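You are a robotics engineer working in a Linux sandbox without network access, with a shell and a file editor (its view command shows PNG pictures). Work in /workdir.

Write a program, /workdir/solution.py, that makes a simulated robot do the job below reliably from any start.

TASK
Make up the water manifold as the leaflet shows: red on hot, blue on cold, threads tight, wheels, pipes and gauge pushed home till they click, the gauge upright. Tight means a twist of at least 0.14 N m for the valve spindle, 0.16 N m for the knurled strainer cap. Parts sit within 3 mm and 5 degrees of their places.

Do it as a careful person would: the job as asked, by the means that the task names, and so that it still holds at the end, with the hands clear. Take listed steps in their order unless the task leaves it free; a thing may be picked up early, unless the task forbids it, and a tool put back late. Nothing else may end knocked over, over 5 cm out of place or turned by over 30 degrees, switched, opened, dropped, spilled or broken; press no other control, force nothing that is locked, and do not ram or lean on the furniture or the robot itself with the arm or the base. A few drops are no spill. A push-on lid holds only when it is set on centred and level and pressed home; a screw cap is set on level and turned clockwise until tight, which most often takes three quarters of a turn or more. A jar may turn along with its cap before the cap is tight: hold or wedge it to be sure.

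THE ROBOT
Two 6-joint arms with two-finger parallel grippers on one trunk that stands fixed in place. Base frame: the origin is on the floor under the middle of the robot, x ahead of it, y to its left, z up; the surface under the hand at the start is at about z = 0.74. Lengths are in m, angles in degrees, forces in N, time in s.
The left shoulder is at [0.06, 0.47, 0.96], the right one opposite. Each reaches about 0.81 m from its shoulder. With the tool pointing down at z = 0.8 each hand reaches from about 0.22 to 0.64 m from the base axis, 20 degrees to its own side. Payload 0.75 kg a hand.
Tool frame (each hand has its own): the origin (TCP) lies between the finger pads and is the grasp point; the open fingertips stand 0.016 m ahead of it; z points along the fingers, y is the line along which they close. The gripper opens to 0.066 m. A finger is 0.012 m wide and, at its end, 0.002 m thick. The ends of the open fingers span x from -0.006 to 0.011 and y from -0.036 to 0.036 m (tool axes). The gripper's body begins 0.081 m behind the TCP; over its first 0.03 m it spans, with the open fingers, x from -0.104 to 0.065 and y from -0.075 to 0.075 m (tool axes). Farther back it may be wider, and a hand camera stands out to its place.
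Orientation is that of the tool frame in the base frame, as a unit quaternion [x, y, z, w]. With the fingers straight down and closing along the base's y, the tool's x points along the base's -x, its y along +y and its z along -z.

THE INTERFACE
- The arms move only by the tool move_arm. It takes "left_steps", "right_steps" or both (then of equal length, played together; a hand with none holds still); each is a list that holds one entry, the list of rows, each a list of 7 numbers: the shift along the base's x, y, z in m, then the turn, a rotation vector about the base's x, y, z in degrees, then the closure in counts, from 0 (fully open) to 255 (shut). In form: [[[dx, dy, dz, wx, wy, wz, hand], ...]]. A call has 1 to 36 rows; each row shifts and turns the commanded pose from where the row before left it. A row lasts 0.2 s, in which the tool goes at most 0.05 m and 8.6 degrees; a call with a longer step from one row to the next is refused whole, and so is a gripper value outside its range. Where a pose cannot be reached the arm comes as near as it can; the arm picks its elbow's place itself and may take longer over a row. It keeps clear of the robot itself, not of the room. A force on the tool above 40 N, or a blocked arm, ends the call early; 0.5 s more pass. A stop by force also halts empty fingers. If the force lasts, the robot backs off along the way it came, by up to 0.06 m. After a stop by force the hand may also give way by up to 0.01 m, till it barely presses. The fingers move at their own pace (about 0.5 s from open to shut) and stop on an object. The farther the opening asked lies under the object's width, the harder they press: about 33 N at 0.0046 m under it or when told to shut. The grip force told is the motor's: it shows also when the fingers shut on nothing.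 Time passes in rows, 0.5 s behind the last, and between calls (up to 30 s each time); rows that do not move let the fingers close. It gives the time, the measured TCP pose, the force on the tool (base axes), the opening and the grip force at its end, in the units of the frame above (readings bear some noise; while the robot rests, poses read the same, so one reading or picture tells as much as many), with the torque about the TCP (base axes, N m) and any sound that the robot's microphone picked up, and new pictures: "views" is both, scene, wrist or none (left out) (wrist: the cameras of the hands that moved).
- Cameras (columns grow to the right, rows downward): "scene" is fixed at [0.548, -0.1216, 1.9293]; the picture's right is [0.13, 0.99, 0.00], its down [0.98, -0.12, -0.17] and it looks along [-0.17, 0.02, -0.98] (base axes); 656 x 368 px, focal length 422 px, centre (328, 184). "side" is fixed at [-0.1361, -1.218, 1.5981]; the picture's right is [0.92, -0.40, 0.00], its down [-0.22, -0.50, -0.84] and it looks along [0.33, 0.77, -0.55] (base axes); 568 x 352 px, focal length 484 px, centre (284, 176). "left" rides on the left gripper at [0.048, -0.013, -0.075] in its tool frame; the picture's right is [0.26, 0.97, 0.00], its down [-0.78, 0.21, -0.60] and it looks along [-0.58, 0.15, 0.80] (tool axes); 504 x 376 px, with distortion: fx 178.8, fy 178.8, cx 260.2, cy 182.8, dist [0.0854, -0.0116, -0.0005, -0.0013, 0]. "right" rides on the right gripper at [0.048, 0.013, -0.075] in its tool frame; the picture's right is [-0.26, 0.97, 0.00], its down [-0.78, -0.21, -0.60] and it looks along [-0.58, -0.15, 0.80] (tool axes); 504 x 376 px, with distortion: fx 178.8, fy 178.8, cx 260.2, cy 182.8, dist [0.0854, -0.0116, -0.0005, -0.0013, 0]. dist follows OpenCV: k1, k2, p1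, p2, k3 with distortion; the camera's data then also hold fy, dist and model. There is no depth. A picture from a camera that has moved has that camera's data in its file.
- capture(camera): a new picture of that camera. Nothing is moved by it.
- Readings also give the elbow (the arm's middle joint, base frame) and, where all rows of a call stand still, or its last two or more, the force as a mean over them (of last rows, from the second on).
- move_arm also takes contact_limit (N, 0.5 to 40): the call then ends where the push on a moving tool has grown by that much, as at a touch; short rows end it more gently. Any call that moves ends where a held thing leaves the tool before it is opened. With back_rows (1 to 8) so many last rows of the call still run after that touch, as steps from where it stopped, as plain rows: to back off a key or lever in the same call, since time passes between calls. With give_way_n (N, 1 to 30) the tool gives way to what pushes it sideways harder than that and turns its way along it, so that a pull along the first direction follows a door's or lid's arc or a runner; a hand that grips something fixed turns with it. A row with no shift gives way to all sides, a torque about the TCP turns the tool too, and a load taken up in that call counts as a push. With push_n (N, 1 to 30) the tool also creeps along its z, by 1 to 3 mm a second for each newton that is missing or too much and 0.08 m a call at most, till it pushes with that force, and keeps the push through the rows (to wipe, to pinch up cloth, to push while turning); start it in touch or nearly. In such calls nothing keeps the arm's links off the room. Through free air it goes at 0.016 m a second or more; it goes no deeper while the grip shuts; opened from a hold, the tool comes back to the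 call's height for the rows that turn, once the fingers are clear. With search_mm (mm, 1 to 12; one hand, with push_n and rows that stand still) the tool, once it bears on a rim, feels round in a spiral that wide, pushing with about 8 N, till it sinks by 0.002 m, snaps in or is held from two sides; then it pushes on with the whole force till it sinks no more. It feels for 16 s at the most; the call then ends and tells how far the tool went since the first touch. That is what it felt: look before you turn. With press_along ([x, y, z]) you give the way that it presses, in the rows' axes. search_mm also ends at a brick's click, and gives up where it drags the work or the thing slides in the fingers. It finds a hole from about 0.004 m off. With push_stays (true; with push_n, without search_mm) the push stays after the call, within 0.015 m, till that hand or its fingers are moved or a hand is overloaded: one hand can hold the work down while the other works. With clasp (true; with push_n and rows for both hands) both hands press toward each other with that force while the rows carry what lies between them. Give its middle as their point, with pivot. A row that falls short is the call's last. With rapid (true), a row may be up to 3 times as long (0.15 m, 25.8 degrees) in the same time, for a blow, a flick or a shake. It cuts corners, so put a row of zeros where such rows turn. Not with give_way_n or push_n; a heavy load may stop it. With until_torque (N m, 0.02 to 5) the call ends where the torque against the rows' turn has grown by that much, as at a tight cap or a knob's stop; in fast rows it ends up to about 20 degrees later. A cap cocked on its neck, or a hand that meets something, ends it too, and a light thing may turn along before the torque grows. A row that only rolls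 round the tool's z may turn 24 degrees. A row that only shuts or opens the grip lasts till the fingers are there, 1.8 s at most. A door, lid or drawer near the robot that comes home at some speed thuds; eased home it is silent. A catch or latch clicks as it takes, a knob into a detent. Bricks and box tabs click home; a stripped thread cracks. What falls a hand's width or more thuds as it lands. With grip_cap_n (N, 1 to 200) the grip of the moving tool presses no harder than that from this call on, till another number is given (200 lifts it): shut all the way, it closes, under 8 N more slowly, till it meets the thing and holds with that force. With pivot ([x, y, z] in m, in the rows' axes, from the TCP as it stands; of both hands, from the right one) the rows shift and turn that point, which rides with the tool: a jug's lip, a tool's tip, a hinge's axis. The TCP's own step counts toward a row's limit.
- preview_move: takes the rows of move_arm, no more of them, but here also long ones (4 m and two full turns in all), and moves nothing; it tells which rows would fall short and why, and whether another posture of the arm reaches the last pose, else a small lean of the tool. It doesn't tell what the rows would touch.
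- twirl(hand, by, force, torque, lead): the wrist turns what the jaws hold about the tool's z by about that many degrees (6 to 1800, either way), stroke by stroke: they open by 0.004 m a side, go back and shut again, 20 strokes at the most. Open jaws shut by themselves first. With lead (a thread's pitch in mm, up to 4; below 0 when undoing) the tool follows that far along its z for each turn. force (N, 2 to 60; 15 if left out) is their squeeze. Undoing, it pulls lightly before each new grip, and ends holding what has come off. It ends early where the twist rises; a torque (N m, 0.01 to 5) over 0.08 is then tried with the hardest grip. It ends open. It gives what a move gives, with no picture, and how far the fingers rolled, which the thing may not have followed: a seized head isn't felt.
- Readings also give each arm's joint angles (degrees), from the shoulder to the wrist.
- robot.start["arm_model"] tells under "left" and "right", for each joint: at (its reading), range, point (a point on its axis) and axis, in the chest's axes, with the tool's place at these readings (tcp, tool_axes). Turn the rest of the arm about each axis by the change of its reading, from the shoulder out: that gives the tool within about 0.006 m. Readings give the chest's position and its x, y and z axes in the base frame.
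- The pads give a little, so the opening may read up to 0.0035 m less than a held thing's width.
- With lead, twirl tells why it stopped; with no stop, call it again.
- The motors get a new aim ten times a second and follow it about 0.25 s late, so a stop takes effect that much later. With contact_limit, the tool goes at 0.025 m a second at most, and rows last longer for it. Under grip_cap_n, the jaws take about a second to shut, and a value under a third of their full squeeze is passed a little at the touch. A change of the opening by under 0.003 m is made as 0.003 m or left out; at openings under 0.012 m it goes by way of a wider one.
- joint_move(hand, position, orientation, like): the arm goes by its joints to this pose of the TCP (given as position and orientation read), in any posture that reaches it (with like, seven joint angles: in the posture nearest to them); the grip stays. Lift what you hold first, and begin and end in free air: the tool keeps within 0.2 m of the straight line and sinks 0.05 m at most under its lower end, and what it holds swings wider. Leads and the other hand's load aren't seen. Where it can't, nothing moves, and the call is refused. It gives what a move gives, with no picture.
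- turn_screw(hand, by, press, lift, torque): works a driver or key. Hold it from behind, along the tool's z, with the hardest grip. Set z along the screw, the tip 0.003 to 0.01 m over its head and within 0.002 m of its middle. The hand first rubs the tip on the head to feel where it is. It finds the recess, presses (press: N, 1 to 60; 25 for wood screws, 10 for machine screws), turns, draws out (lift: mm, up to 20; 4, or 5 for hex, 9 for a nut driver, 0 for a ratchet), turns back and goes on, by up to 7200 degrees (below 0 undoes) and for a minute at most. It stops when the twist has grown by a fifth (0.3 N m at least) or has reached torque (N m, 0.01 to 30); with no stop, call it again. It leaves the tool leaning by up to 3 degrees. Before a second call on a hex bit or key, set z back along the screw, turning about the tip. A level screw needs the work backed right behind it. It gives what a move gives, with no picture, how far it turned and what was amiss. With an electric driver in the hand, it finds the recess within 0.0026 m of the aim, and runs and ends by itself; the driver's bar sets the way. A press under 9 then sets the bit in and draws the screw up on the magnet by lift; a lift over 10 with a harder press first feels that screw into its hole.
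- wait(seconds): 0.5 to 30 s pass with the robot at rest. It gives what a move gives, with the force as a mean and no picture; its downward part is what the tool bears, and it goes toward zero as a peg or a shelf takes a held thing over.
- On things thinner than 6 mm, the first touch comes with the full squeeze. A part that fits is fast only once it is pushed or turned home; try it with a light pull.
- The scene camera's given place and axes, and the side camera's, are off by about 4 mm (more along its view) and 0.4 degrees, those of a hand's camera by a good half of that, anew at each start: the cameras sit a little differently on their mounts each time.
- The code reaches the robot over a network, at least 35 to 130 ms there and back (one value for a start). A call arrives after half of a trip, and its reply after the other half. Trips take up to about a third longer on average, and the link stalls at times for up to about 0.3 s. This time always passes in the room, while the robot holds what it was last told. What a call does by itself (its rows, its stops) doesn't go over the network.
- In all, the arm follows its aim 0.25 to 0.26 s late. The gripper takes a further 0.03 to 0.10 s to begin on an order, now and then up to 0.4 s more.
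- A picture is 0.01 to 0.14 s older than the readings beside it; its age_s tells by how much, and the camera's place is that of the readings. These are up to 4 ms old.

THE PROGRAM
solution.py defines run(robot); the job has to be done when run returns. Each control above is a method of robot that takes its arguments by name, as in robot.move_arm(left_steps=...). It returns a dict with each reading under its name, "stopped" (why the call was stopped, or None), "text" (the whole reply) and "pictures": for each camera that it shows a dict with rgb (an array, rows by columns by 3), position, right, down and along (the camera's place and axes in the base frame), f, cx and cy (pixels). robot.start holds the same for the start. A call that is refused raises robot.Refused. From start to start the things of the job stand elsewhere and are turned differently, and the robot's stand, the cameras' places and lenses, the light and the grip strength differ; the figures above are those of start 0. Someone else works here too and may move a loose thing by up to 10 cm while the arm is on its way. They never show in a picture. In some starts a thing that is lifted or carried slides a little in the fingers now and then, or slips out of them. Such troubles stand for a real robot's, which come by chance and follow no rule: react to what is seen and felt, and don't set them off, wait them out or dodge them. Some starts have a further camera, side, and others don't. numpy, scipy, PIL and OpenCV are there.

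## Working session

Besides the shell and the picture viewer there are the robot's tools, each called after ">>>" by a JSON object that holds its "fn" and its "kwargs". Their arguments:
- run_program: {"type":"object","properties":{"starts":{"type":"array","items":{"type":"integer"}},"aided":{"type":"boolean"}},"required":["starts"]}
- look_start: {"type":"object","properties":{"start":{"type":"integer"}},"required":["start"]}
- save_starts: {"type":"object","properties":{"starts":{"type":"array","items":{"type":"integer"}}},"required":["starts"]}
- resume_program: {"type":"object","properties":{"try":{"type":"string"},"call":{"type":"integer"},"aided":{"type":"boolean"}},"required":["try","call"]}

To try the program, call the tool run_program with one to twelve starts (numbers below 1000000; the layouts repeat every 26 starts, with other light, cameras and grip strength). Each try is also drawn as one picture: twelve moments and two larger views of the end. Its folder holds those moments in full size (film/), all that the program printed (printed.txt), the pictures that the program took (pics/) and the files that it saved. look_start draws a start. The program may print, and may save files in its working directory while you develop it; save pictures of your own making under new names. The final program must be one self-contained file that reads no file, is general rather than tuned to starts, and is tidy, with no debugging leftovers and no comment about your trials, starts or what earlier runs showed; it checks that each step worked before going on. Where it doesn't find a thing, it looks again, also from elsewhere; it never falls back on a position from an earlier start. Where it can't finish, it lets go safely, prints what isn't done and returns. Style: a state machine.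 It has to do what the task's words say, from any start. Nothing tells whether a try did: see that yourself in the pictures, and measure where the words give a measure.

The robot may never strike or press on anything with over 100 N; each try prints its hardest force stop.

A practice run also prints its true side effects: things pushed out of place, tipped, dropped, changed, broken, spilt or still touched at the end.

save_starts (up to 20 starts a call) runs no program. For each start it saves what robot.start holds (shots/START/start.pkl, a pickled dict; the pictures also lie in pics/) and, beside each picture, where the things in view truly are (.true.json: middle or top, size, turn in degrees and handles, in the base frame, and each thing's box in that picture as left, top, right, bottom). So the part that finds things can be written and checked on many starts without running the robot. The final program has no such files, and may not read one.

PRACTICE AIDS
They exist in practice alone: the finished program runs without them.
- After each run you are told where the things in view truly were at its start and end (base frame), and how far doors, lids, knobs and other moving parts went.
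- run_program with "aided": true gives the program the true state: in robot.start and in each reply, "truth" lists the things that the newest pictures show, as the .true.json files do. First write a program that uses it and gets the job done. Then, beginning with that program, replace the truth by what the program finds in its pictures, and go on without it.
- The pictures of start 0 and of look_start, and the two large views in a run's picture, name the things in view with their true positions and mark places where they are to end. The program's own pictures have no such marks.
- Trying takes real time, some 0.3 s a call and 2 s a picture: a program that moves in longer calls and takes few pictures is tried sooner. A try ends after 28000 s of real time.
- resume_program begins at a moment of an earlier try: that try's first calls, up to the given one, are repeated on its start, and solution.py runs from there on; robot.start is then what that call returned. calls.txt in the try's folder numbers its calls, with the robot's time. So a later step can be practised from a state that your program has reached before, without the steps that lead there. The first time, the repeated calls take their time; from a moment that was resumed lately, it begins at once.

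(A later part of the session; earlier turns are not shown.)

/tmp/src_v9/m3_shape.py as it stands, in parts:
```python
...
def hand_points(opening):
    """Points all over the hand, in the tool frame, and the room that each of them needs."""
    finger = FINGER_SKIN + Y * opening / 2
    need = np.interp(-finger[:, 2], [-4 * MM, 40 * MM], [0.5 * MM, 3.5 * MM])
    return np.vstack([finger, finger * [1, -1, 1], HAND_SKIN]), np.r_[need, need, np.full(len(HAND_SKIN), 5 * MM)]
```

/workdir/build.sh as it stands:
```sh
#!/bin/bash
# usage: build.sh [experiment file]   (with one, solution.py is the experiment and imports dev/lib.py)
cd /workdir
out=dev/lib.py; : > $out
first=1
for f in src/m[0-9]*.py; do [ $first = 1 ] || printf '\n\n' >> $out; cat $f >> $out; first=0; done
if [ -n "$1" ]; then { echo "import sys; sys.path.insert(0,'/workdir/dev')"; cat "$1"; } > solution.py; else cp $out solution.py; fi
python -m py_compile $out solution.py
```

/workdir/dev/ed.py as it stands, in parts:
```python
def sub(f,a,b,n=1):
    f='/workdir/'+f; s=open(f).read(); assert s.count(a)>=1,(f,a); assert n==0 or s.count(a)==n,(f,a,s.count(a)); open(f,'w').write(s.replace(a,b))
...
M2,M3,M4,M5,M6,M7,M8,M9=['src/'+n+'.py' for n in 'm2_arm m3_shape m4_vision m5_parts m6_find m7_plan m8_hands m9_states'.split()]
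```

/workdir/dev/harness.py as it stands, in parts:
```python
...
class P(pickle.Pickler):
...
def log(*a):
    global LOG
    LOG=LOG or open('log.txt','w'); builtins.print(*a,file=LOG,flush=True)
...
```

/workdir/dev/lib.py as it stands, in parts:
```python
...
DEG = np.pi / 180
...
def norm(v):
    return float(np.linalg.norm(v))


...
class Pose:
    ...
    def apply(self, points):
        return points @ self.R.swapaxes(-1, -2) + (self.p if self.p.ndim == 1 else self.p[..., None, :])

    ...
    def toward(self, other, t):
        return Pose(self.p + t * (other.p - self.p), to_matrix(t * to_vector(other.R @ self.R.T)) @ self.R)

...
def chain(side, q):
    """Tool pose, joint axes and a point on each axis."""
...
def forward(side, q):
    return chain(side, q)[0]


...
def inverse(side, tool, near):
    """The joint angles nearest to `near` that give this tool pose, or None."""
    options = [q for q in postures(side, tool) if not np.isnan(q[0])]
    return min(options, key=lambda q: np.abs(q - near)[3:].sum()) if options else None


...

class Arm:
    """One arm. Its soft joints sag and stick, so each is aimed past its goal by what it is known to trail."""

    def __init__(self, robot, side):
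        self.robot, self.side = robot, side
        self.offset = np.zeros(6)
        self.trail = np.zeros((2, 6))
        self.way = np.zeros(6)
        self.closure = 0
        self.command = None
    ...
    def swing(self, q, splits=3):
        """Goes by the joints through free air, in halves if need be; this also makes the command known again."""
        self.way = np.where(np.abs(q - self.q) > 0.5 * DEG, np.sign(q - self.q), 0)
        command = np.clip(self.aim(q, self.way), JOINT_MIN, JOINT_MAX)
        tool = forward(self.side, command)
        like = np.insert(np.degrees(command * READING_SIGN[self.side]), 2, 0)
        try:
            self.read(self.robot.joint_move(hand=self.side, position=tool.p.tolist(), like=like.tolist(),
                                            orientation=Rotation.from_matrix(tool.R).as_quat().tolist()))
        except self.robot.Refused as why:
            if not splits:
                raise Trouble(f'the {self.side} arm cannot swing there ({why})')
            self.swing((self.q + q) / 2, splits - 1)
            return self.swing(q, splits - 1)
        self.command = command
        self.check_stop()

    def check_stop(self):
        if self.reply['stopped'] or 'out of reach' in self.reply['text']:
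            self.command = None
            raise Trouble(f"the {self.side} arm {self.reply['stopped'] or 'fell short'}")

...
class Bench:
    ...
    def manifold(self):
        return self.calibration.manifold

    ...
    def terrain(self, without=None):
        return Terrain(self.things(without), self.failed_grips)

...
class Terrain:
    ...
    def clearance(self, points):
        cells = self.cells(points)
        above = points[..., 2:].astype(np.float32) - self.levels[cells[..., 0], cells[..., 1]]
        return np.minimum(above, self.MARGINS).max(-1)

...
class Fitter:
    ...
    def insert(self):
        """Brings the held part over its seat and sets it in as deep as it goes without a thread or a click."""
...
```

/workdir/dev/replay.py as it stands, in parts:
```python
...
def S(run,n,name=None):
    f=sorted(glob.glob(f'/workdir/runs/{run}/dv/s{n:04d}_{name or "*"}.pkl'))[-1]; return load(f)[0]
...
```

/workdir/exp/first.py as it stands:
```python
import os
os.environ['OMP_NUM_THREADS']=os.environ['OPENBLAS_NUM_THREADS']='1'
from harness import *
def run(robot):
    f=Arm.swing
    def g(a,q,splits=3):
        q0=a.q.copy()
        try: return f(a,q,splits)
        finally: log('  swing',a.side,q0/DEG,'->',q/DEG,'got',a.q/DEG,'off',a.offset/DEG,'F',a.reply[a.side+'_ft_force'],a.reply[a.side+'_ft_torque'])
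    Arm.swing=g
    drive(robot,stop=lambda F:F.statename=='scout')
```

```bash
cd /workdir; sed -n 150,200p src/m3_shape.py; cat > t3.py <<'E'
import sys; sys.path.insert(0,'dev')
from replay import *
F=S('043_start1032',33,'recover'); B=F.bench; T=B.terrain()
off=np.radians([0.4,0.4,-0.3,-0.9,-1.1,3])
a=np.radians([8.9,25.1,110.5,88.1,40.6,115.5]); b=np.radians([51.2,28.4,104.1,-95.8,26.7,-126.1]); s=np.radians([29.5,30.7,99.3,26.5,17.4,-23.6])
pts,need=hand_points(0.066)
def show(n,q):
    t=forward('right',q+off); P=t.apply(pts); c=T.clearance(P); k=c.argmin()
    _,_,J=chain('right',q+off)
    print(n,np.round(q/DEG,1),'tcp',np.round(t.p*1000),'axis',np.round(t.axis*100),'wrist',np.round(J[3]*1000),'min clear',round(c[k]*1000,1),'at',np.round(pts[k]*1000),np.round(P[k]*1000),'lowest',round(P[:,2].min()*1000))
for u in np.linspace(0,1,11): show('%.1f'%u,a+(b-a)*u)
show('stop',s)
print(B.manifold.p*1000)
ta,tb=forward('right',a),forward('right',b)
for u in np.linspace(0,1,11):
    t=ta.toward(tb,u); print('cart',u,np.round(t.p*1000),np.round(inverse('right',t,a+(b-a)*u)/DEG) if inverse('right',t,a+(b-a)*u) is not None else None)
E
OMP_NUM_THREADS=1 python t3.py
```

```text
GAUGE = Shape([Solid(26.4, 45, 24.85, rings=[(22.35, 45.1)], tint='steel'),
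               Solid(14, 26.4, 8.2, shows='side'), Solid(0, 14, 5.9, shows='foot side')])
PIPE = Shape([Solid(0, 83.8, 7.8, shows='foot side', tint='paint'),
              Solid(83.8, 104.7, 10.6, shows='foot side', rings=[(9, 106)], tint='steel'),
              Solid(104.7, 106, 9, shows='')], 2.5)

# A finger, slice by slice from its tip: z, from x, to x, inner face, outer face.
FINGER = np.array([[16, -3, 8, 0, 2.5], [8, -5, 10, 0, 5], [0, -7, 12, 0, 7], [-10, -10.5, 15, 0.5, 10],
                   [-20, -14, 18, 1, 13], [-30, -18, 21, 2, 17], [-40, -22, 24.5, 3, 21],
                   [-52, -26, 30, 3.5, 23], [-60, -25, 29, 4, 23], [-81, -19, 22, 4, 23]]) * MM


def finger_points(opening, sign):
    z, x0, x1, y0, y1 = FINGER.T
    return np.vstack([np.c_[x, sign * (y + opening / 2), z] for x in (x0, (x0 + x1) / 2, x1) for y in (y0, y1)])


def finger_planes(opening):
    """Both fingers as convex bodies, for working out what they hide."""
    hull = ConvexHull(finger_points(opening, 1)).equations * [1, 1, 1, -1]
    return np.array([hull, hull * [1, -1, 1, 1]])


def box_points(x0, x1, y0, y1, z0, z1, step=11):
    points = lattice(*(np.linspace(a, b, int((b - a) / step) + 2) for a, b in ((x0, x1), (y0, y1), (z0, z1))))
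    return points[((points == [x0, y0, z0]) | (points == [x1, y1, z1])).any(1)] * MM


def finger_skin():
    rings = []
    for z in np.r_[16, 12, 8, 4, 0, np.arange(-6, -82, -7.5)] * MM:
        x0, x1, y0, y1 = (np.interp(-z, -FINGER[:, 0], column) for column in FINGER.T[1:])
        rings.append(lattice(np.linspace(x0, x1, int((x1 - x0) / (7 * MM)) + 2), [y0, y1], [z]))
        rings.append(lattice([x0, x1], [(y0 + y1) / 2], [z]))
    return np.vstack(rings)


FINGER_SKIN = finger_skin()
HAND_SKIN = np.vstack([box_points(-18, 15, -75, 75, -104, -81), box_points(15, 45, -28, 28, -101, -84),
                       box_points(42, 65, -23, 23, -96, -72), box_points(-115, -20, -23, 23, -140, -100, 15),
                       box_points(-32, 32, -35, 35, -235, -104, 20)])


def hand_points(opening):
    """Points all over the hand, in the tool frame, and the room that each of them needs."""
    finger = FINGER_SKIN + Y * opening / 2
    need = np.interp(-finger[:, 2], [-4 * MM, 40 * MM], [0.5 * MM, 3.5 * MM])
    return np.vstack([finger, finger * [1, -1, 1], HAND_SKIN]), np.r_[need, need, np.full(len(HAND_SKIN), 5 * MM)]
0.0 [  8.9  25.1 110.5  88.1  40.6 115.5] tcp [ 529. -265.  876.] axis [ 41.  71. -57.] wrist [ 447. -407.  990.] min clear 24.0 at [-3. 33. 16.] [ 539. -275.  842.] lowest 840
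0.1 [ 13.1  25.4 109.9  69.7  39.2  91.3] tcp [ 494. -247.  847.] axis [ 25.  65. -72.] wrist [ 444. -378.  991.] min clear 24.0 at [-3. 33. 16.] [ 520. -258.  824.] lowest 824
0.2 [ 17.4  25.8 109.2  51.3  37.8  67.2] tcp [ 467. -243.  824.] axis [ 14.  53. -84.] wrist [ 439. -349.  991.] min clear 24.0 at [-3. 33. 16.] [ 502. -239.  813.] lowest 804
0.3 [ 21.6  26.1 108.6  32.9  36.4  43. ] tcp [ 451. -246.  806.] axis [ 10.  37. -92.] wrist [ 431. -320.  991.] min clear 24.0 at [-3. 33. 16.] [ 479. -222.  802.] lowest 780
0.4 [ 25.8  26.4 107.9  14.5  35.   18.9] tcp [ 448. -250.  797.] axis [ 13.  21. -97.] wrist [ 421. -292.  991.] min clear 24.0 at [-3. 33. 16.] [ 456. -215.  790.] lowest 773
0.5 [ 30.   26.8 107.3  -3.9  33.6  -5.3] tcp [ 454. -249.  797.] axis [ 22.   8. -97.] wrist [ 409. -265.  991.] min clear 24.0 at [-3. 33. 16.] [ 440. -219.  780.] lowest 777
0.6 [ 34.3  27.1 106.7 -22.2  32.3 -29.5] tcp [ 466. -239.  804.] axis [ 35.  -0. -94.] wrist [ 395. -238.  991.] min clear 24.0 at [-3. 33. 16.] [ 441. -230.  778.] lowest 776
0.7 [ 38.5  27.4 106.  -40.6  30.9 -53.6] tcp [ 478. -217.  818.] axis [ 50.  -2. -87.] wrist [ 379. -212.  991.] min clear 24.0 at [-3. 33. 16.] [ 461. -233.  790.] lowest 789
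0.8 [ 42.7  27.7 105.4 -59.   29.5 -77.8] tcp [ 487. -183.  836.] axis [ 63.   3. -78.] wrist [ 361. -188.  991.] min clear 24.0 at [-3. 33. 16.] [ 489. -214.  816.] lowest 816
0.9 [  47.    28.1  104.7  -77.4   28.1 -101.9] tcp [ 486. -138.  856.] axis [ 73.  13. -67.] wrist [ 341. -165.  991.] min clear 24.0 at [-3. 33. 16.] [ 510. -166.  853.] lowest 833
1.0 [  51.2   28.4  104.1  -95.8   26.7 -126.1] tcp [473. -87. 877.] axis [ 77.  28. -57.] wrist [ 319. -143.  991.] min clear 24.0 at [-3. 33. 16.] [507. -95. 890.] lowest 841
stop [ 29.5  30.7  99.3  26.5  17.4 -23.6] tcp [ 524. -175.  831.] axis [ 43.  39. -81.] wrist [ 437. -253.  993.] min clear -14.5 at [ -3. -36.  16.] [ 551. -198.  814.] lowest 808
[568.32 155.04 739.42]
cart 0.0 [ 528. -265.  881.] [  9.  25. 110.  88.  41. 115.]
cart 0.1 [ 523. -248.  881.] [ 13.  23. 111.  87.  34. 110.]
cart 0.2 [ 518. -231.  880.] [ 17.  22. 111.  85.  28. 106.]
cart 0.30000000000000004 [ 513. -214.  880.] [ 22.  21. 111.  82.  21. 102.]
cart 0.4 [ 507. -197.  880.] [ 26.  21. 111.  79.  14. 100.]
cart 0.5 [ 502. -180.  880.] [ 31.  21. 111.  69.   7. 103.]
cart 0.6000000000000001 [ 497. -163.  880.] [  35.   22.  110.  -20.    2. -175.]
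cart 0.7000000000000001 [ 492. -146.  880.] [  40.   23.  109.  -80.    8. -120.]
cart 0.8 [ 487. -128.  879.] [  44.   24.  108.  -89.   14. -119.]
cart 0.9 [ 482. -111.  879.] [  48.   26.  106.  -93.   21. -122.]
cart 1.0 [477. -94. 879.] [  51.   28.  104.  -96.   27. -126.]
```

```bash
cd /workdir; cat dev/ed.py; cat > t3.py <<'E'
import sys; sys.path.insert(0,'dev')
from ed import *
sub(M2,'''class Arm:
''','''def sweeps_wide(side, start, goal):
    """Whether the joints' straight way dips or strays so far that joint_move would take a way of its own."""
    places = forward(side, np.linspace(start, goal, 25)).p
    stray = np.linalg.norm(places - np.linspace(places[0], places[-1], 25), axis=1).max()
    return places[[0, -1], 2].min() - places[:, 2].min() > 0.035 or stray > 0.15


class Arm:
''')
sub(M2,'''        """Goes by the joints through free air, in halves if need be; this also makes the command known again."""
''','''        """Goes by the joints through free air, in halves if need be; this also makes the command known again."""
        if splits and sweeps_wide(self.side, self.q, q):
            return self.swing_in_halves(q, splits - 1)
''')
sub(M2,'''            self.swing((self.q + q) / 2, splits - 1)
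            return self.swing(q, splits - 1)
        self.command = command
        self.check_stop()
''','''            return self.swing_in_halves(q, splits - 1)
        self.command = command
        self.check_stop()

    def swing_in_halves(self, q, splits):
        self.swing((self.q + q) / 2, splits)
        self.swing(q, splits)
''')
E
python t3.py; diff -r src /tmp/src_v9; grep -n "swing(" src/*.py; ./build.sh exp/first.py
```

```text
def sub(f,a,b,n=1):
    f='/workdir/'+f; s=open(f).read(); assert s.count(a)>=1,(f,a); assert n==0 or s.count(a)==n,(f,a,s.count(a)); open(f,'w').write(s.replace(a,b))
def between(f,a,b,new):
    f='/workdir/'+f; s=open(f).read(); i=s.index(a); j=s.index(b,i) if b else len(s); open(f,'w').write(s[:i]+new+s[j:])
M2,M3,M4,M5,M6,M7,M8,M9=['src/'+n+'.py' for n in 'm2_arm m3_shape m4_vision m5_parts m6_find m7_plan m8_hands m9_states'.split()]
diff -r src/m2_arm.py /tmp/src_v9/m2_arm.py
14,20d13
< def sweeps_wide(side, start, goal):
<     """Whether the joints' straight way dips or strays so far that joint_move would take a way of its own."""
<     places = forward(side, np.linspace(start, goal, 25)).p
<     stray = np.linalg.norm(places - np.linspace(places[0], places[-1], 25), axis=1).max()
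<     return places[[0, -1], 2].min() - places[:, 2].min() > 0.035 or stray > 0.15
< 
< 
77,78d69
<         if splits and sweeps_wide(self.side, self.q, q):
<             return self.swing_in_halves(q, splits - 1)
89c80,81
<             return self.swing_in_halves(q, splits - 1)
---
>             self.swing((self.q + q) / 2, splits - 1)
>             return self.swing(q, splits - 1)
92,95d83
< 
<     def swing_in_halves(self, q, splits):
<         self.swing((self.q + q) / 2, splits)
<         self.swing(q, splits)
src/m2_arm.py:75:    def swing(self, q, splits=3):
src/m2_arm.py:94:        self.swing((self.q + q) / 2, splits)
src/m2_arm.py:95:        self.swing(q, splits)
src/m8_hands.py:62:            arm.swing(station - arm.offset)
src/m9_states.py:43:            arm.swing(parking(arm.side))
```

>>> {"fn": "run_program", "kwargs": {"starts": [1032]}}

```text
start 1032: the program ran to its end; ended at 85 s after 48 calls; force stops 0; side effects: none; picture: runs/044_start1032/film.png
truly, at the start (base frame, m): mesh strainer middle [0.402, -0.398, 0.787], turned -91.0 degrees; valve spindle middle [0.418, -0.171, 0.752], turned -172.0 degrees; red handwheel middle [0.375, 0.085, 0.751], turned 31.0 degrees; red pipe tail middle [0.387, 0.287, 0.754], turned -90.0 degrees; valve spindle middle [0.351, -0.219, 0.752], turned -66.0 degrees; red handwheel middle [0.491, 0.42, 0.751], turned -91.0 degrees; red pipe tail middle [0.387, 0.381, 0.754], turned -90.0 degrees; valve spindle middle [0.333, 0.007, 0.752], turned 14.0 degrees; blue handwheel middle [0.329, 0.161, 0.751], turned -22.0 degrees; blue pipe tail middle [0.387, 0.237, 0.754], turned -90.0 degrees; valve spindle middle [0.63, -0.113, 0.752], turned 25.0 degrees; blue handwheel middle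 [0.561, 0.312, 0.751], turned 139.0 degrees; blue pipe tail middle [0.387, 0.335, 0.754], turned -90.0 degrees; knurled strainer cap middle [0.489, -0.356, 0.773], turned -108.0 degrees; pressure gauge middle [0.426, -0.084, 0.763], turned 103.0 degrees
truly, at the end (base frame, m): mesh strainer middle [0.402, -0.398, 0.787], turned -91.0 degrees; valve spindle middle [0.418, -0.171, 0.752], turned -172.0 degrees; red handwheel middle [0.375, 0.085, 0.751], turned 31.0 degrees; red pipe tail middle [0.387, 0.287, 0.754], turned -90.0 degrees; valve spindle middle [0.351, -0.219, 0.752], turned -66.0 degrees; red handwheel middle [0.491, 0.42, 0.751], turned -91.0 degrees; red pipe tail middle [0.387, 0.381, 0.754], turned -90.0 degrees; valve spindle middle [0.333, 0.007, 0.752], turned 14.0 degrees; blue handwheel middle [0.329, 0.161, 0.751], turned -22.0 degrees; blue pipe tail middle [0.387, 0.237, 0.754], turned -90.0 degrees; valve spindle middle [0.63, -0.113, 0.752], turned 25.0 degrees; blue handwheel middle [0.561, 0.312, 0.751], turned 139.0 degrees; blue pipe tail middle [0.387, 0.335, 0.754], turned -90.0 degrees; knurled strainer cap middle [0.489, -0.356, 0.773], turned -108.0 degrees; pressure gauge middle [0.484, -0.07, 0.763], turned 104.0 degrees
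```

```bash
cd /workdir; cut -c1-170 runs/044_start1032/log.txt | grep -v sight; ./build.sh; wc -l solution.py; awk 'length>120' solution.py | wc -l; python -m pyflakes solution.py 2>&1 | head; cp solution.py /tmp/solution_v10.py; rm -rf /tmp/src_v10; cp -r src /tmp/src_v10
```

```text
[0 t0 real0 cpu0] set_up 
  swing left [-26.9  -9.8  92.7   0.   97.8 -26.7] -> [ 20.6 -44.1 132.2  -3.5  82.5  20.7] got [ 20.2 -43.8 131.9  -3.2  82.7  20.4] off [0. 0. 0. 0. 0. 0.] F [5.9, 2.2,
  swing right [56.5 39.  44.9  0.  97.  56.4] -> [18.  -2.5 88.6  1.8 89.7 17.9] got [18.2 -2.3 88.   1.5 90.2 18. ] off [0. 0. 0. 0. 0. 0.] F [10.4, 3.2, 5.9] [-0.12, 0.
  swing right [18.2 -2.3 88.   1.5 90.2 18. ] -> [-20.6 -44.1 132.2   3.5  82.5 -20.7] got [-20.5 -44.  132.    3.6  82.6 -20.8] off [0. 0. 0. 0. 0. 0.] F [5.5, -0.9, 5.0
  swing right [56.5 39.  44.9  0.  97.  56.4] -> [-20.6 -44.1 132.2   3.5  82.5 -20.7] got [-20.5 -44.  132.    3.6  82.6 -20.8] off [0. 0. 0. 0. 0. 0.] F [5.5, -0.9, 5.0
[4 t5 real5 cpu1] calibrate 
  swing left [ 20.2 -43.8 131.9  -3.2  82.7  20.4] -> [-12.7  -5.  107.5   2.8  53.2   4. ] got [-12.4  -4.9 107.6   2.5  53.3   4.5] off [0. 0. 0. 0. 0. 0.] F [-8.8, 2.3
  swing left [-12.4  -4.9 107.6   2.5  53.3   4.5] -> [-45.6  33.7  83.    8.9  23.7 -12.4] got [-45.7  33.8  83.1   9.4  24.  -13.2] off [0. 0. 0. 0. 0. 0.] F [-8.0, 9.4
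  swing left [ 20.2 -43.8 131.9  -3.2  82.7  20.4] -> [-45.6  33.7  83.    8.9  23.7 -12.4] got [-45.7  33.8  83.1   9.4  24.  -13.2] off [0. 0. 0. 0. 0. 0.] F [-8.0, 9.4
  swing left [-45.7  33.8  83.1   9.4  24.  -13.2] -> [-52.   48.6  60.9 -58.8 -32.9   1.2] got [-52.   48.8  61.  -58.9 -32.4   1.3] off [-0.5 -0.2 -0.3  1.1 -0.6 -0. ] 
  swing left [-52.   48.8  61.  -58.9 -32.4   1.3] -> [ -58.3   63.5   38.6 -127.   -89.8   15.6] got [ -58.3   63.5   38.8 -127.   -89.7   15.4] off [-0.5 -0.2 -0.3  1.1
  swing left [-45.7  33.8  83.1   9.4  24.  -13.2] -> [ -58.3   63.5   38.6 -127.   -89.8   15.6] got [ -58.3   63.5   38.8 -127.   -89.7   15.4] off [-0.5 -0.2 -0.3  1.1
  swing left [ -58.3   63.5   38.8 -127.   -89.7   15.4] -> [-42.2  54.1  45.3  15.5 -78.8   6.8] got [-42.3  51.5  46.3  15.4 -78.9   6.7] off [-0.2 -0.1  0.3  0.7 -1.4 
  swing left [-42.3  51.5  46.3  15.4 -78.9   6.7] -> [-26.2  44.6  51.9 158.  -67.9  -1.8] got [-26.1  44.5  52.  157.8 -67.8  -1.8] off [-0.2 -0.1  0.3  0.7 -1.4  0.6] 
  swing left [ -58.3   63.5   38.8 -127.   -89.7   15.4] -> [-26.2  44.6  51.9 158.  -67.9  -1.8] got [-26.1  44.5  52.  157.8 -67.8  -1.8] off [-0.2 -0.1  0.3  0.7 -1.4 
  swing left [-26.1  44.5  52.  157.8 -67.8  -1.8] -> [-33.1  32.2  78.2   7.1 -44.    3.3] got [-33.2  32.2  78.1   7.  -44.1   3.5] off [-0.1 -0.1  0.2  0.7 -1.5  0.7] 
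  swing left [-33.2  32.2  78.1   7.  -44.1   3.5] -> [ -40.1   19.8  104.3 -143.6  -20.1    8.5] got [ -40.1   19.8  104.4 -143.5  -19.8    8.6] off [-0.1 -0.1  0.2  0.7
  swing left [-26.1  44.5  52.  157.8 -67.8  -1.8] -> [ -40.1   19.8  104.3 -143.6  -20.1    8.5] got [ -40.1   19.8  104.4 -143.5  -19.8    8.6] off [-0.1 -0.1  0.2  0.7
  swing left [ -40.1   19.8  104.4 -143.5  -19.8    8.6] -> [-49.   40.9  71.5 -45.   35.9  72.2] got [-49.   41.2  71.6 -45.4  35.9  72.6] off [-0.1 -0.   0.1  0.7 -1.3 
  swing left [-49.   41.2  71.6 -45.4  35.9  72.6] -> [-53.5  51.6  55.1   4.1  63.8 104.2] got [-53.5  51.8  55.1   3.8  63.9 104.1] off [-0.1 -0.   0.1  0.7 -1.3  0.7] 
  swing left [-53.5  51.8  55.1   3.8  63.9 104.1] -> [-58.   62.1  38.6  53.5  91.6 135.8] got [-58.   62.1  38.9  53.1  91.5 135.7] off [-0.1 -0.   0.1  0.7 -1.3  0.7] 
  swing left [-49.   41.2  71.6 -45.4  35.9  72.6] -> [-58.   62.1  38.6  53.5  91.6 135.8] got [-58.   62.1  38.9  53.1  91.5 135.7] off [-0.1 -0.   0.1  0.7 -1.3  0.7] 
  swing left [ -40.1   19.8  104.4 -143.5  -19.8    8.6] -> [-58.   62.1  38.6  53.5  91.6 135.8] got [-58.   62.1  38.9  53.1  91.5 135.7] off [-0.1 -0.   0.1  0.7 -1.3 
  swing left [-58.   62.1  38.9  53.1  91.5 135.7] -> [-12.   26.2 111.2  87.6 -35.8   3.9] got [-12.1  26.2 111.2  87.3 -35.4   4.3] off [-0.1 -0.   0.1  0.7 -1.6  0.7] 
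  swing left [-12.1  26.2 111.2  87.3 -35.4   4.3] -> [ -50.3   54.6   47.8   40.    82.3 -159.2] got [ -50.2   54.7   47.9   39.6   82.2 -158.7] off [-0.1 -0.   0.1  0.7
  swing left [ -50.2   54.7   47.9   39.6   82.2 -158.7] -> [-14.8   5.3  90.   17.7  83.1 -69.3] got [-14.8   5.3  89.9  17.7  83.3 -69.4] off [-0.1 -0.   0.1  0.7 -1.6 
  swing left [-14.8   5.3  89.9  17.7  83.3 -69.4] -> [ 20.7 -44.1 132.1  -4.2  84.1  20. ] got [ 20.2 -43.9 131.8  -3.9  84.3  19.7] off [-0.1 -0.   0.1  0.7 -1.6  0.7] 
  swing left [ -50.2   54.7   47.9   39.6   82.2 -158.7] -> [ 20.7 -44.1 132.1  -4.2  84.1  20. ] got [ 20.2 -43.9 131.8  -3.9  84.3  19.7] off [-0.1 -0.   0.1  0.7 -1.6 
  swing right [-20.5 -44.  132.    3.6  82.6 -20.8] -> [11.1 -1.1 95.3  1.1 68.6 -8.7] got [11.  -1.  95.5  1.2 68.7 -9. ] off [0. 0. 0. 0. 0. 0.] F [-10.0, -2.5, -4.2] [
  swing right [11.  -1.  95.5  1.2 68.7 -9. ] -> [42.8 41.8 58.7 -1.4 54.5  3.3] got [42.9 41.9 59.  -1.8 54.6  3.7] off [0. 0. 0. 0. 0. 0.] F [-12.6, -11.6, -0.4] [-0.14
  swing right [-20.5 -44.  132.    3.6  82.6 -20.8] -> [42.8 41.8 58.7 -1.4 54.5  3.3] got [42.9 41.9 59.  -1.8 54.6  3.7] off [0. 0. 0. 0. 0. 0.] F [-12.6, -11.6, -0.4] 
  swing right [42.9 41.9 59.  -1.8 54.6  3.7] -> [ 49.9  49.4  54.6  62.3 -14.8  -5.3] got [ 49.9  49.7  54.5  63.3 -14.5  -6.5] off [ 0.2  0.4  0.  -1.  -1.3  2.8] F [-8
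  swing right [ 49.9  49.7  54.5  63.3 -14.5  -6.5] -> [ 56.9  56.9  50.3 126.3 -84.3 -14.4] got [ 56.8  56.9  50.6 126.4 -84.  -14.2] off [ 0.2  0.4  0.  -1.  -1.3  2.8]
  swing right [42.9 41.9 59.  -1.8 54.6  3.7] -> [ 56.9  56.9  50.3 126.3 -84.3 -14.4] got [ 56.8  56.9  50.6 126.4 -84.  -14.2] off [ 0.2  0.4  0.  -1.  -1.3  2.8] F [-1
  swing right [ 56.8  56.9  50.6 126.4 -84.  -14.2] -> [ 37.4  47.1  57.7 -14.4 -75.2 -13. ] got [ 37.4  47.3  57.4 -14.5 -75.4 -13. ] off [ 0.3  0.6 -0.6 -0.9 -0.8  2.9]
  swing right [ 37.4  47.3  57.4 -14.5 -75.4 -13. ] -> [  18.    37.3   64.7 -155.3  -66.5  -11.8] got [  17.9   37.3   64.7 -155.2  -66.6  -11.8] off [ 0.3  0.6 -0.6 -0.
  swing right [ 56.8  56.9  50.6 126.4 -84.  -14.2] -> [  18.    37.3   64.7 -155.3  -66.5  -11.8] got [  17.9   37.3   64.7 -155.2  -66.6  -11.8] off [ 0.3  0.6 -0.6 -0.
  swing right [  17.9   37.3   64.7 -155.2  -66.6  -11.8] -> [ 23.8  17.2 124.9 -38.6 -19.6 145.5] got [ 23.7  17.5 124.8 -39.3 -20.  145.9] off [ 0.4  0.3 -0.2 -0.9 -0.9
  swing right [ 23.7  17.5 124.8 -39.3 -20.  145.9] -> [  49.1   27.5  108.7   74.6  -23.9 -117.1] got [  49.1   27.6  108.7   74.4  -24.  -116.9] off [ 0.4  0.3 -0.3 -0.
  swing right [  49.1   27.6  108.7   74.4  -24.  -116.9] -> [  8.9  18.2 114.2  87.9  40.4 115.8] got [  8.9  18.4 114.1  87.5  40.5 116. ] off [ 0.4  0.3 -0.2 -0.9 -1. 
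  swing right [  8.9  18.4 114.1  87.5  40.5 116. ] -> [  8.9  25.2 110.2  87.9  40.4 115.8] got [  8.9  25.1 110.3  87.7  40.6 115.8] off [ 0.4  0.3 -0.2 -0.9 -1.   2.9]
  swing right [  8.9  25.1 110.3  87.7  40.6 115.8] -> [ 30.1  26.8 107.2  -4.1  33.6  -5.1] got [ 30.1  26.8 107.2  -4.2  33.7  -4.9] off [ 0.4  0.3 -0.2 -0.9 -1.   2.9]
  swing right [ 30.1  26.8 107.2  -4.2  33.7  -4.9] -> [  51.2   28.4  104.2  -95.9   26.6 -126. ] got [  51.2   28.6  104.1  -95.7   26.6 -126. ] off [ 0.4  0.3 -0.2 -0.
  swing right [  8.9  25.1 110.3  87.7  40.6 115.8] -> [  51.2   28.4  104.2  -95.9   26.6 -126. ] got [  51.2   28.6  104.1  -95.7   26.6 -126. ] off [ 0.4  0.3 -0.2 -0.
[45 t81 real69 cpu4] survey 
  swing right [  51.2   28.6  104.1  -95.7   26.6 -126. ] -> [ 15.1  -7.9 118.3 -45.6  55.1 -74.8] got [ 15.3  -7.7 118.1 -46.   55.1 -74.8] off [ 0.4  0.3 -0.2 -0.9 -1. 
  swing right [ 15.3  -7.7 118.1 -46.   55.1 -74.8] -> [-20.9 -44.4 132.5   4.4  83.5 -23.7] got [-20.8 -44.3 132.5   4.3  83.3 -23.8] off [ 0.4  0.3 -0.2 -0.9 -1.   2.9]
  swing right [  51.2   28.6  104.1  -95.7   26.6 -126. ] -> [-20.9 -44.4 132.5   4.4  83.5 -23.7] got [-20.8 -44.3 132.5   4.3  83.3 -23.8] off [ 0.4  0.3 -0.2 -0.9 -1. 
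  parts 48 pi0.77 pi0.76 pi0.73 pi0.73 wh0.87 wh0.85 st0.80 wh0.80 ca0.80 wh0.80 sp0.71 sp0.67 ga0.61 sp0.60 sp0.55 sp0.31 ga0.27 ga0.22
[48 t85 real73 cpu6] scout 
>> undone ['spindle 3', 'spindle 4', 'spindle 2', 'spindle 1', 'blue wheel 3', 'blue wheel 4', 'red wheel 2', 'red wheel 1', 'strainer', 'strainer cap', 'gauge', 'blue pi
2481 solution.py
0
python3.13: No module named pyflakes
```

```bash
cd /workdir; grep -n "\-42.2  54.1" runs/044_start1032/log.txt; grep -n '!' runs/044_start1032/log.txt; cat > t3.py <<'E'
import sys,re; sys.path.insert(0,'dev')
from replay import *
pts,need=hand_points(0.066)
for l in open('runs/044_start1032/log.txt'):
    if 'swing' not in l: continue
    side=l.split()[1]; a,b,g=[np.radians([float(x) for x in s.split()]) for s in re.findall(r'\[([^\]]*)\]',l)[:3]]
    W=forward(side,np.linspace(a,b,41)); P=W.apply(pts).reshape(-1,3); p=W.p
    d=p[-1]-p[0]; t=np.clip((p-p[0])@d/(d@d),0,1); seg=np.linalg.norm(p-p[0]-t[:,None]*d,axis=1).max()
    print(side,'dip %3.0f stray %3.0f'%((p[[0,-1],2].min()-p[:,2].min())*1000,seg*1000),'x max %.2f'%P[:,0].max(),'y %.2f %.2f'%(P[:,1].min(),P[:,1].max()),'z %.2f %.2f'%(P[:,2].min(),P[:,2].max()),'miss',np.round((forward(side,g).p-p[-1])*1000),'end',np.round(p[-1]*1000))
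E
OMP_NUM_THREADS=1 python t3.py; sed -n 30,75p src/m9_states.py; sed -n '/def terrain/,/^$/p' src/m*.py
```

```text
15:  swing left [ -58.3   63.5   38.8 -127.   -89.7   15.4] -> [-42.2  54.1  45.3  15.5 -78.8   6.8] got [-42.3  51.5  46.3  15.4 -78.9   6.7] off [-0.2 -0.1  0.3  0.7 -1.4  0.6] F [-1.5, 1.8, 1.3] [-0.2, -0.1, -0.04]
left dip   0 stray  31 x max 0.45 y 0.26 0.59 z 1.01 1.34 miss [1. 0. 1.] end [ 220.  517. 1030.]
right dip   0 stray  45 x max 0.54 y -0.43 0.05 z 0.97 1.32 miss [0. 0. 2.] end [ 401. -353. 1084.]
right dip   0 stray  37 x max 0.51 y -0.59 -0.28 z 1.01 1.33 miss [1. 0. 1.] end [ 220. -517. 1030.]
right dip   0 stray 151 x max 0.54 y -0.59 0.05 z 0.97 1.32 miss [1. 0. 1.] end [ 220. -517. 1030.]
left dip   0 stray  37 x max 0.53 y 0.32 0.59 z 1.00 1.28 miss [-0.  1. -2.] end [ 460.  388. 1017.]
left dip   0 stray  45 x max 0.57 y 0.01 0.47 z 0.87 1.25 miss [-1.  1. -2.] end [497.  42. 889.]
left dip   0 stray 151 x max 0.57 y 0.01 0.59 z 0.87 1.28 miss [-1.  1. -2.] end [497.  42. 889.]
left dip   0 stray  49 x max 0.60 y -0.10 0.18 z 0.87 1.12 miss [-1. -1. -5.] end [ 579.  -43. 1011.]
left dip   0 stray  45 x max 0.61 y -0.08 0.13 z 0.82 1.10 miss [-0.  0. -1.] end [492.  74. 860.]
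left dip   0 stray 173 x max 0.61 y -0.10 0.18 z 0.82 1.12 miss [-0.  0. -1.] end [492.  74. 860.]
left dip   0 stray 115 x max 0.61 y -0.08 0.15 z 0.82 1.24 miss [-8.  6. 23.] end [ 501.   -1. 1219.]
left dip   0 stray 116 x max 0.64 y -0.07 0.28 z 0.89 1.27 miss [0. 0. 1.] end [573. 140. 919.]
left dip   0 stray 341 x max 0.64 y -0.08 0.28 z 0.82 1.24 miss [0. 0. 1.] end [573. 140. 919.]
left dip   0 stray 116 x max 0.65 y -0.01 0.28 z 0.89 1.23 miss [-1. -1.  1.] end [ 615.   88. 1157.]
left dip   0 stray  84 x max 0.66 y 0.05 0.31 z 0.87 1.23 miss [-0. -1. -0.] end [492. 160. 903.]
left dip   0 stray 257 x max 0.66 y -0.01 0.31 z 0.87 1.23 miss [-0. -1. -0.] end [492. 160. 903.]
left dip   0 stray  81 x max 0.55 y -0.09 0.31 z 0.87 1.11 miss [-1.  0. -3.] end [415. -65. 895.]
left dip   0 stray  22 x max 0.48 y -0.09 0.13 z 0.80 1.08 miss [-1.  0. -2.] end [423.   1. 817.]
left dip   1 stray  21 x max 0.51 y -0.09 0.12 z 0.79 1.06 miss [-1.  0. -3.] end [493.  80. 876.]
left dip  61 stray  73 x max 0.51 y -0.09 0.13 z 0.80 1.08 miss [-1.  0. -3.] end [493.  80. 876.]
left dip  60 stray 166 x max 0.55 y -0.09 0.31 z 0.80 1.11 miss [-1.  0. -3.] end [493.  80. 876.]
left dip   4 stray 132 x max 0.67 y -0.09 0.44 z 0.82 1.05 miss [ 1.  0. -0.] end [527. 251. 866.]
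left dip   0 stray 121 x max 0.67 y -0.02 0.44 z 0.83 1.08 miss [-0.  0. -2.] end [519. 116. 867.]
left dip   0 stray  47 x max 0.58 y -0.02 0.50 z 0.83 1.27 miss [-0.  0.  1.] end [ 455.  428. 1035.]
left dip   0 stray  41 x max 0.53 y 0.32 0.59 z 1.01 1.30 miss [ 1. -0.  1.] end [ 216.  513. 1030.]
left dip   0 stray 157 x max 0.58 y -0.02 0.59 z 0.83 1.30 miss [ 1. -0.  1.] end [ 216.  513. 1030.]
right dip   0 stray  38 x max 0.55 y -0.59 -0.32 z 1.01 1.30 miss [-1. -1. -2.] end [ 464. -387. 1048.]
right dip   0 stray  44 x max 0.61 y -0.47 0.01 z 0.89 1.28 miss [-1. -1. -3.] end [520. -49. 908.]
right dip   0 stray 152 x max 0.61 y -0.59 0.01 z 0.89 1.30 miss [-1. -1. -3.] end [520. -49. 908.]
right dip   0 stray  50 x max 0.60 y -0.16 0.13 z 0.89 1.13 miss [-0.  1. -4.] end [ 578.   75. 1014.]
right dip   0 stray  49 x max 0.62 y -0.14 0.11 z 0.83 1.11 miss [ 0. -1. -2.] end [497. -93. 867.]
right dip   0 stray 178 x max 0.62 y -0.16 0.13 z 0.83 1.13 miss [ 0. -1. -2.] end [497. -93. 867.]
right dip   0 stray 102 x max 0.63 y -0.19 0.06 z 0.83 1.24 miss [-0.  0.  0.] end [ 545.  -39. 1212.]
right dip   0 stray 100 x max 0.64 y -0.36 0.02 z 0.89 1.24 miss [ 0. -1.  0.] end [ 575. -222.  921.]
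right dip   0 stray 340 x max 0.64 y -0.36 0.06 z 0.83 1.24 miss [ 0. -1.  0.] end [ 575. -222.  921.]
right dip   0 stray  92 x max 0.64 y -0.41 -0.12 z 0.84 1.15 miss [ 0.  1. -1.] end [ 489. -235.  876.]
right dip   0 stray  37 x max 0.53 y -0.41 -0.03 z 0.83 1.06 miss [ 0. -0. -1.] end [ 473. -112.  865.]
right dip   9 stray  31 x max 0.55 y -0.47 -0.03 z 0.82 1.08 miss [-0.  0. -2.] end [ 515. -268.  918.]
right dip   0 stray   1 x max 0.56 y -0.47 -0.23 z 0.85 1.08 miss [-1.  0.  0.] end [ 530. -266.  881.]
right dip   1 stray  16 x max 0.56 y -0.46 -0.17 z 0.77 1.05 miss [-0. -0. -0.] end [ 451. -253.  798.]
right dip   0 stray  26 x max 0.53 y -0.33 -0.05 z 0.78 1.05 miss [ 0.  0. -2.] end [476. -94. 878.]
right dip  81 stray 112 x max 0.56 y -0.46 -0.05 z 0.77 1.05 miss [ 0.  0. -2.] end [476. -94. 878.]
right dip   0 stray  69 x max 0.55 y -0.52 -0.05 z 0.84 1.22 miss [2. 1. 1.] end [ 444. -488. 1014.]
right dip   0 stray  47 x max 0.49 y -0.60 -0.32 z 0.99 1.27 miss [ 1. -0. -0.] end [ 216. -513. 1029.]
right dip   0 stray 190 x max 0.55 y -0.60 -0.05 z 0.84 1.27 miss [ 1. -0. -0.] end [ 216. -513. 1029.]
    def step(self, state):
        try:
            return state()
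        except (Trouble, self.robot.Refused, ValueError) as trouble:
            print(f'{state.__name__}: {trouble}')
            self.failed, self.mishaps = state, self.mishaps + 1
            return self.recover if self.mishaps < 40 else self.finish if state != self.finish else None

    # Getting to know the bench

    def set_up(self):
        hands = self.hands
        for arm in hands.arms.values():
            arm.swing(parking(arm.side))
        view = hands.overhead()
        manifold = find_manifold(view)
        if not manifold:
            raise Trouble('the manifold is not in the overhead picture')
        self.bench = hands.bench = Bench(Calibration(hands.arms, manifold))
        self.bench.leaflet = find_leaflet(view, manifold)
        return self.calibrate

    def calibrate(self):
        hands, calibration = self.hands, self.bench.calibration
        for side in SIDES:
            postures_left = calibration_postures(side, calibration.manifold, self.bench.terrain(), 12)
            while postures_left and calibration.seen_count(side) < 7:
                hands.travel(side, postures_left.pop(0), MAX_OPENING)
                calibration.sight(hands.look())
            if calibration.seen_count(side) < 3:
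                raise Trouble(f'the {side} camera does not make out the manifold')
        hands.scene_error = calibration.manifold @ calibration.first.inv()
        return self.survey

    def survey(self):
        """Takes stock from overhead."""
        hands, bench = self.hands, self.bench
        hands.park()
        view = hands.overhead()
        bench.table = bench.table or find_table(view, bench.manifold)
        bench.board = bench.board or find_board(view, bench.manifold)
        bench.note(Search(view, bench).parts(bench.wanted(), 0.15, self.fallen))
        self.unswept = sorted(SWEEP, key=lambda place: norm(place - self.last_place))
        return self.scout

    @property
    def terrain(self, without=None):
        return Terrain(self.things(without), self.failed_grips)
```

```bash
cd /workdir; sed -n '/^class Bench/,/def note/p' src/m*.py
```

```text
class Bench:
    """What is known to stand on the bench."""

    def __init__(self, calibration):
        self.calibration = calibration
        self.steps = leaflet_steps(calibration.manifold)
        self.jobs = sum(self.steps, [])
        self.board = self.table = None
        self.leaflet, self.rack, self.loose, self.failed_grips = [], [], [], []

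    @property
    def manifold(self):
        return self.calibration.manifold

    def assembly(self, without=None):
        fitted = [(job.kind.shape, self.manifold @ job.pose) for job in self.jobs if job.pose and job is not without]
        return [(MANIFOLD, self.manifold)] + fitted

    def things(self, without=None):
        loose = [(part.kind.shape, part.pose) for part in self.loose if part is not without]
        fixed = [(shape, pose) for shape, pose in ((BOARD, self.board), (BRINK, self.table)) if pose]
        return self.assembly(without) + self.leaflet + self.rack + fixed + loose

    def terrain(self, without=None):
        return Terrain(self.things(without), self.failed_grips)

    def dropped(self, places):
        """The places, brought down onto the table, the board or the manifold's plate."""
        height = np.zeros(places.shape[:-1])
        for pose, shape, rim in ((self.manifold, MANIFOLD, 4 * MM), (self.board, BOARD, 0)):
            if pose:
                base, xy = shape.solids[0], pose.local(places)[..., :2]
                height[((xy > base.outline.min(0) - rim) & (xy < base.outline.max(0) + rim)).all(-1)] = base.z1
        return places * [1, 1, 0] + Z * (TABLE_Z + height)[..., None]

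    def wanted(self):
        return Counter(job.kind for job in self.jobs if not job.pose)

    def missing(self):
        """The kinds of which fewer parts are surely found than are still to be fitted."""
        return self.wanted() - Counter(part.kind for part in self.loose if part.sure)

    def candidates(self, kind):
        """The loose parts of this kind that are best seen, as many as are wanted."""
        parts = [part for part in self.loose if part.kind is kind]
        return sorted(parts, key=lambda part: -part.score)[:self.wanted()[kind]]

    def lying_near(self, part, within):
        """The well-seen loose part of this one's kind that lies nearest to it, if there is one."""
        parts = [other for other in self.loose if other.kind is part.kind and other.score > 0.35
                 and norm(other.middle - part.middle) < within]
        return min(parts, key=lambda other: norm(other.middle - part.middle), default=None)

    def forecast(self, kind, without=None):
        """The terrain as it will be when the last part of this kind is due."""
        last = max(i for i, job in enumerate(self.jobs) if job.kind is kind)
        fitted = [(job.kind.shape, self.manifold @ job.at(job.kind.home)) for job in self.jobs[:last]]
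        return Terrain(self.things(without) + fitted)

    def note(self, found):
```

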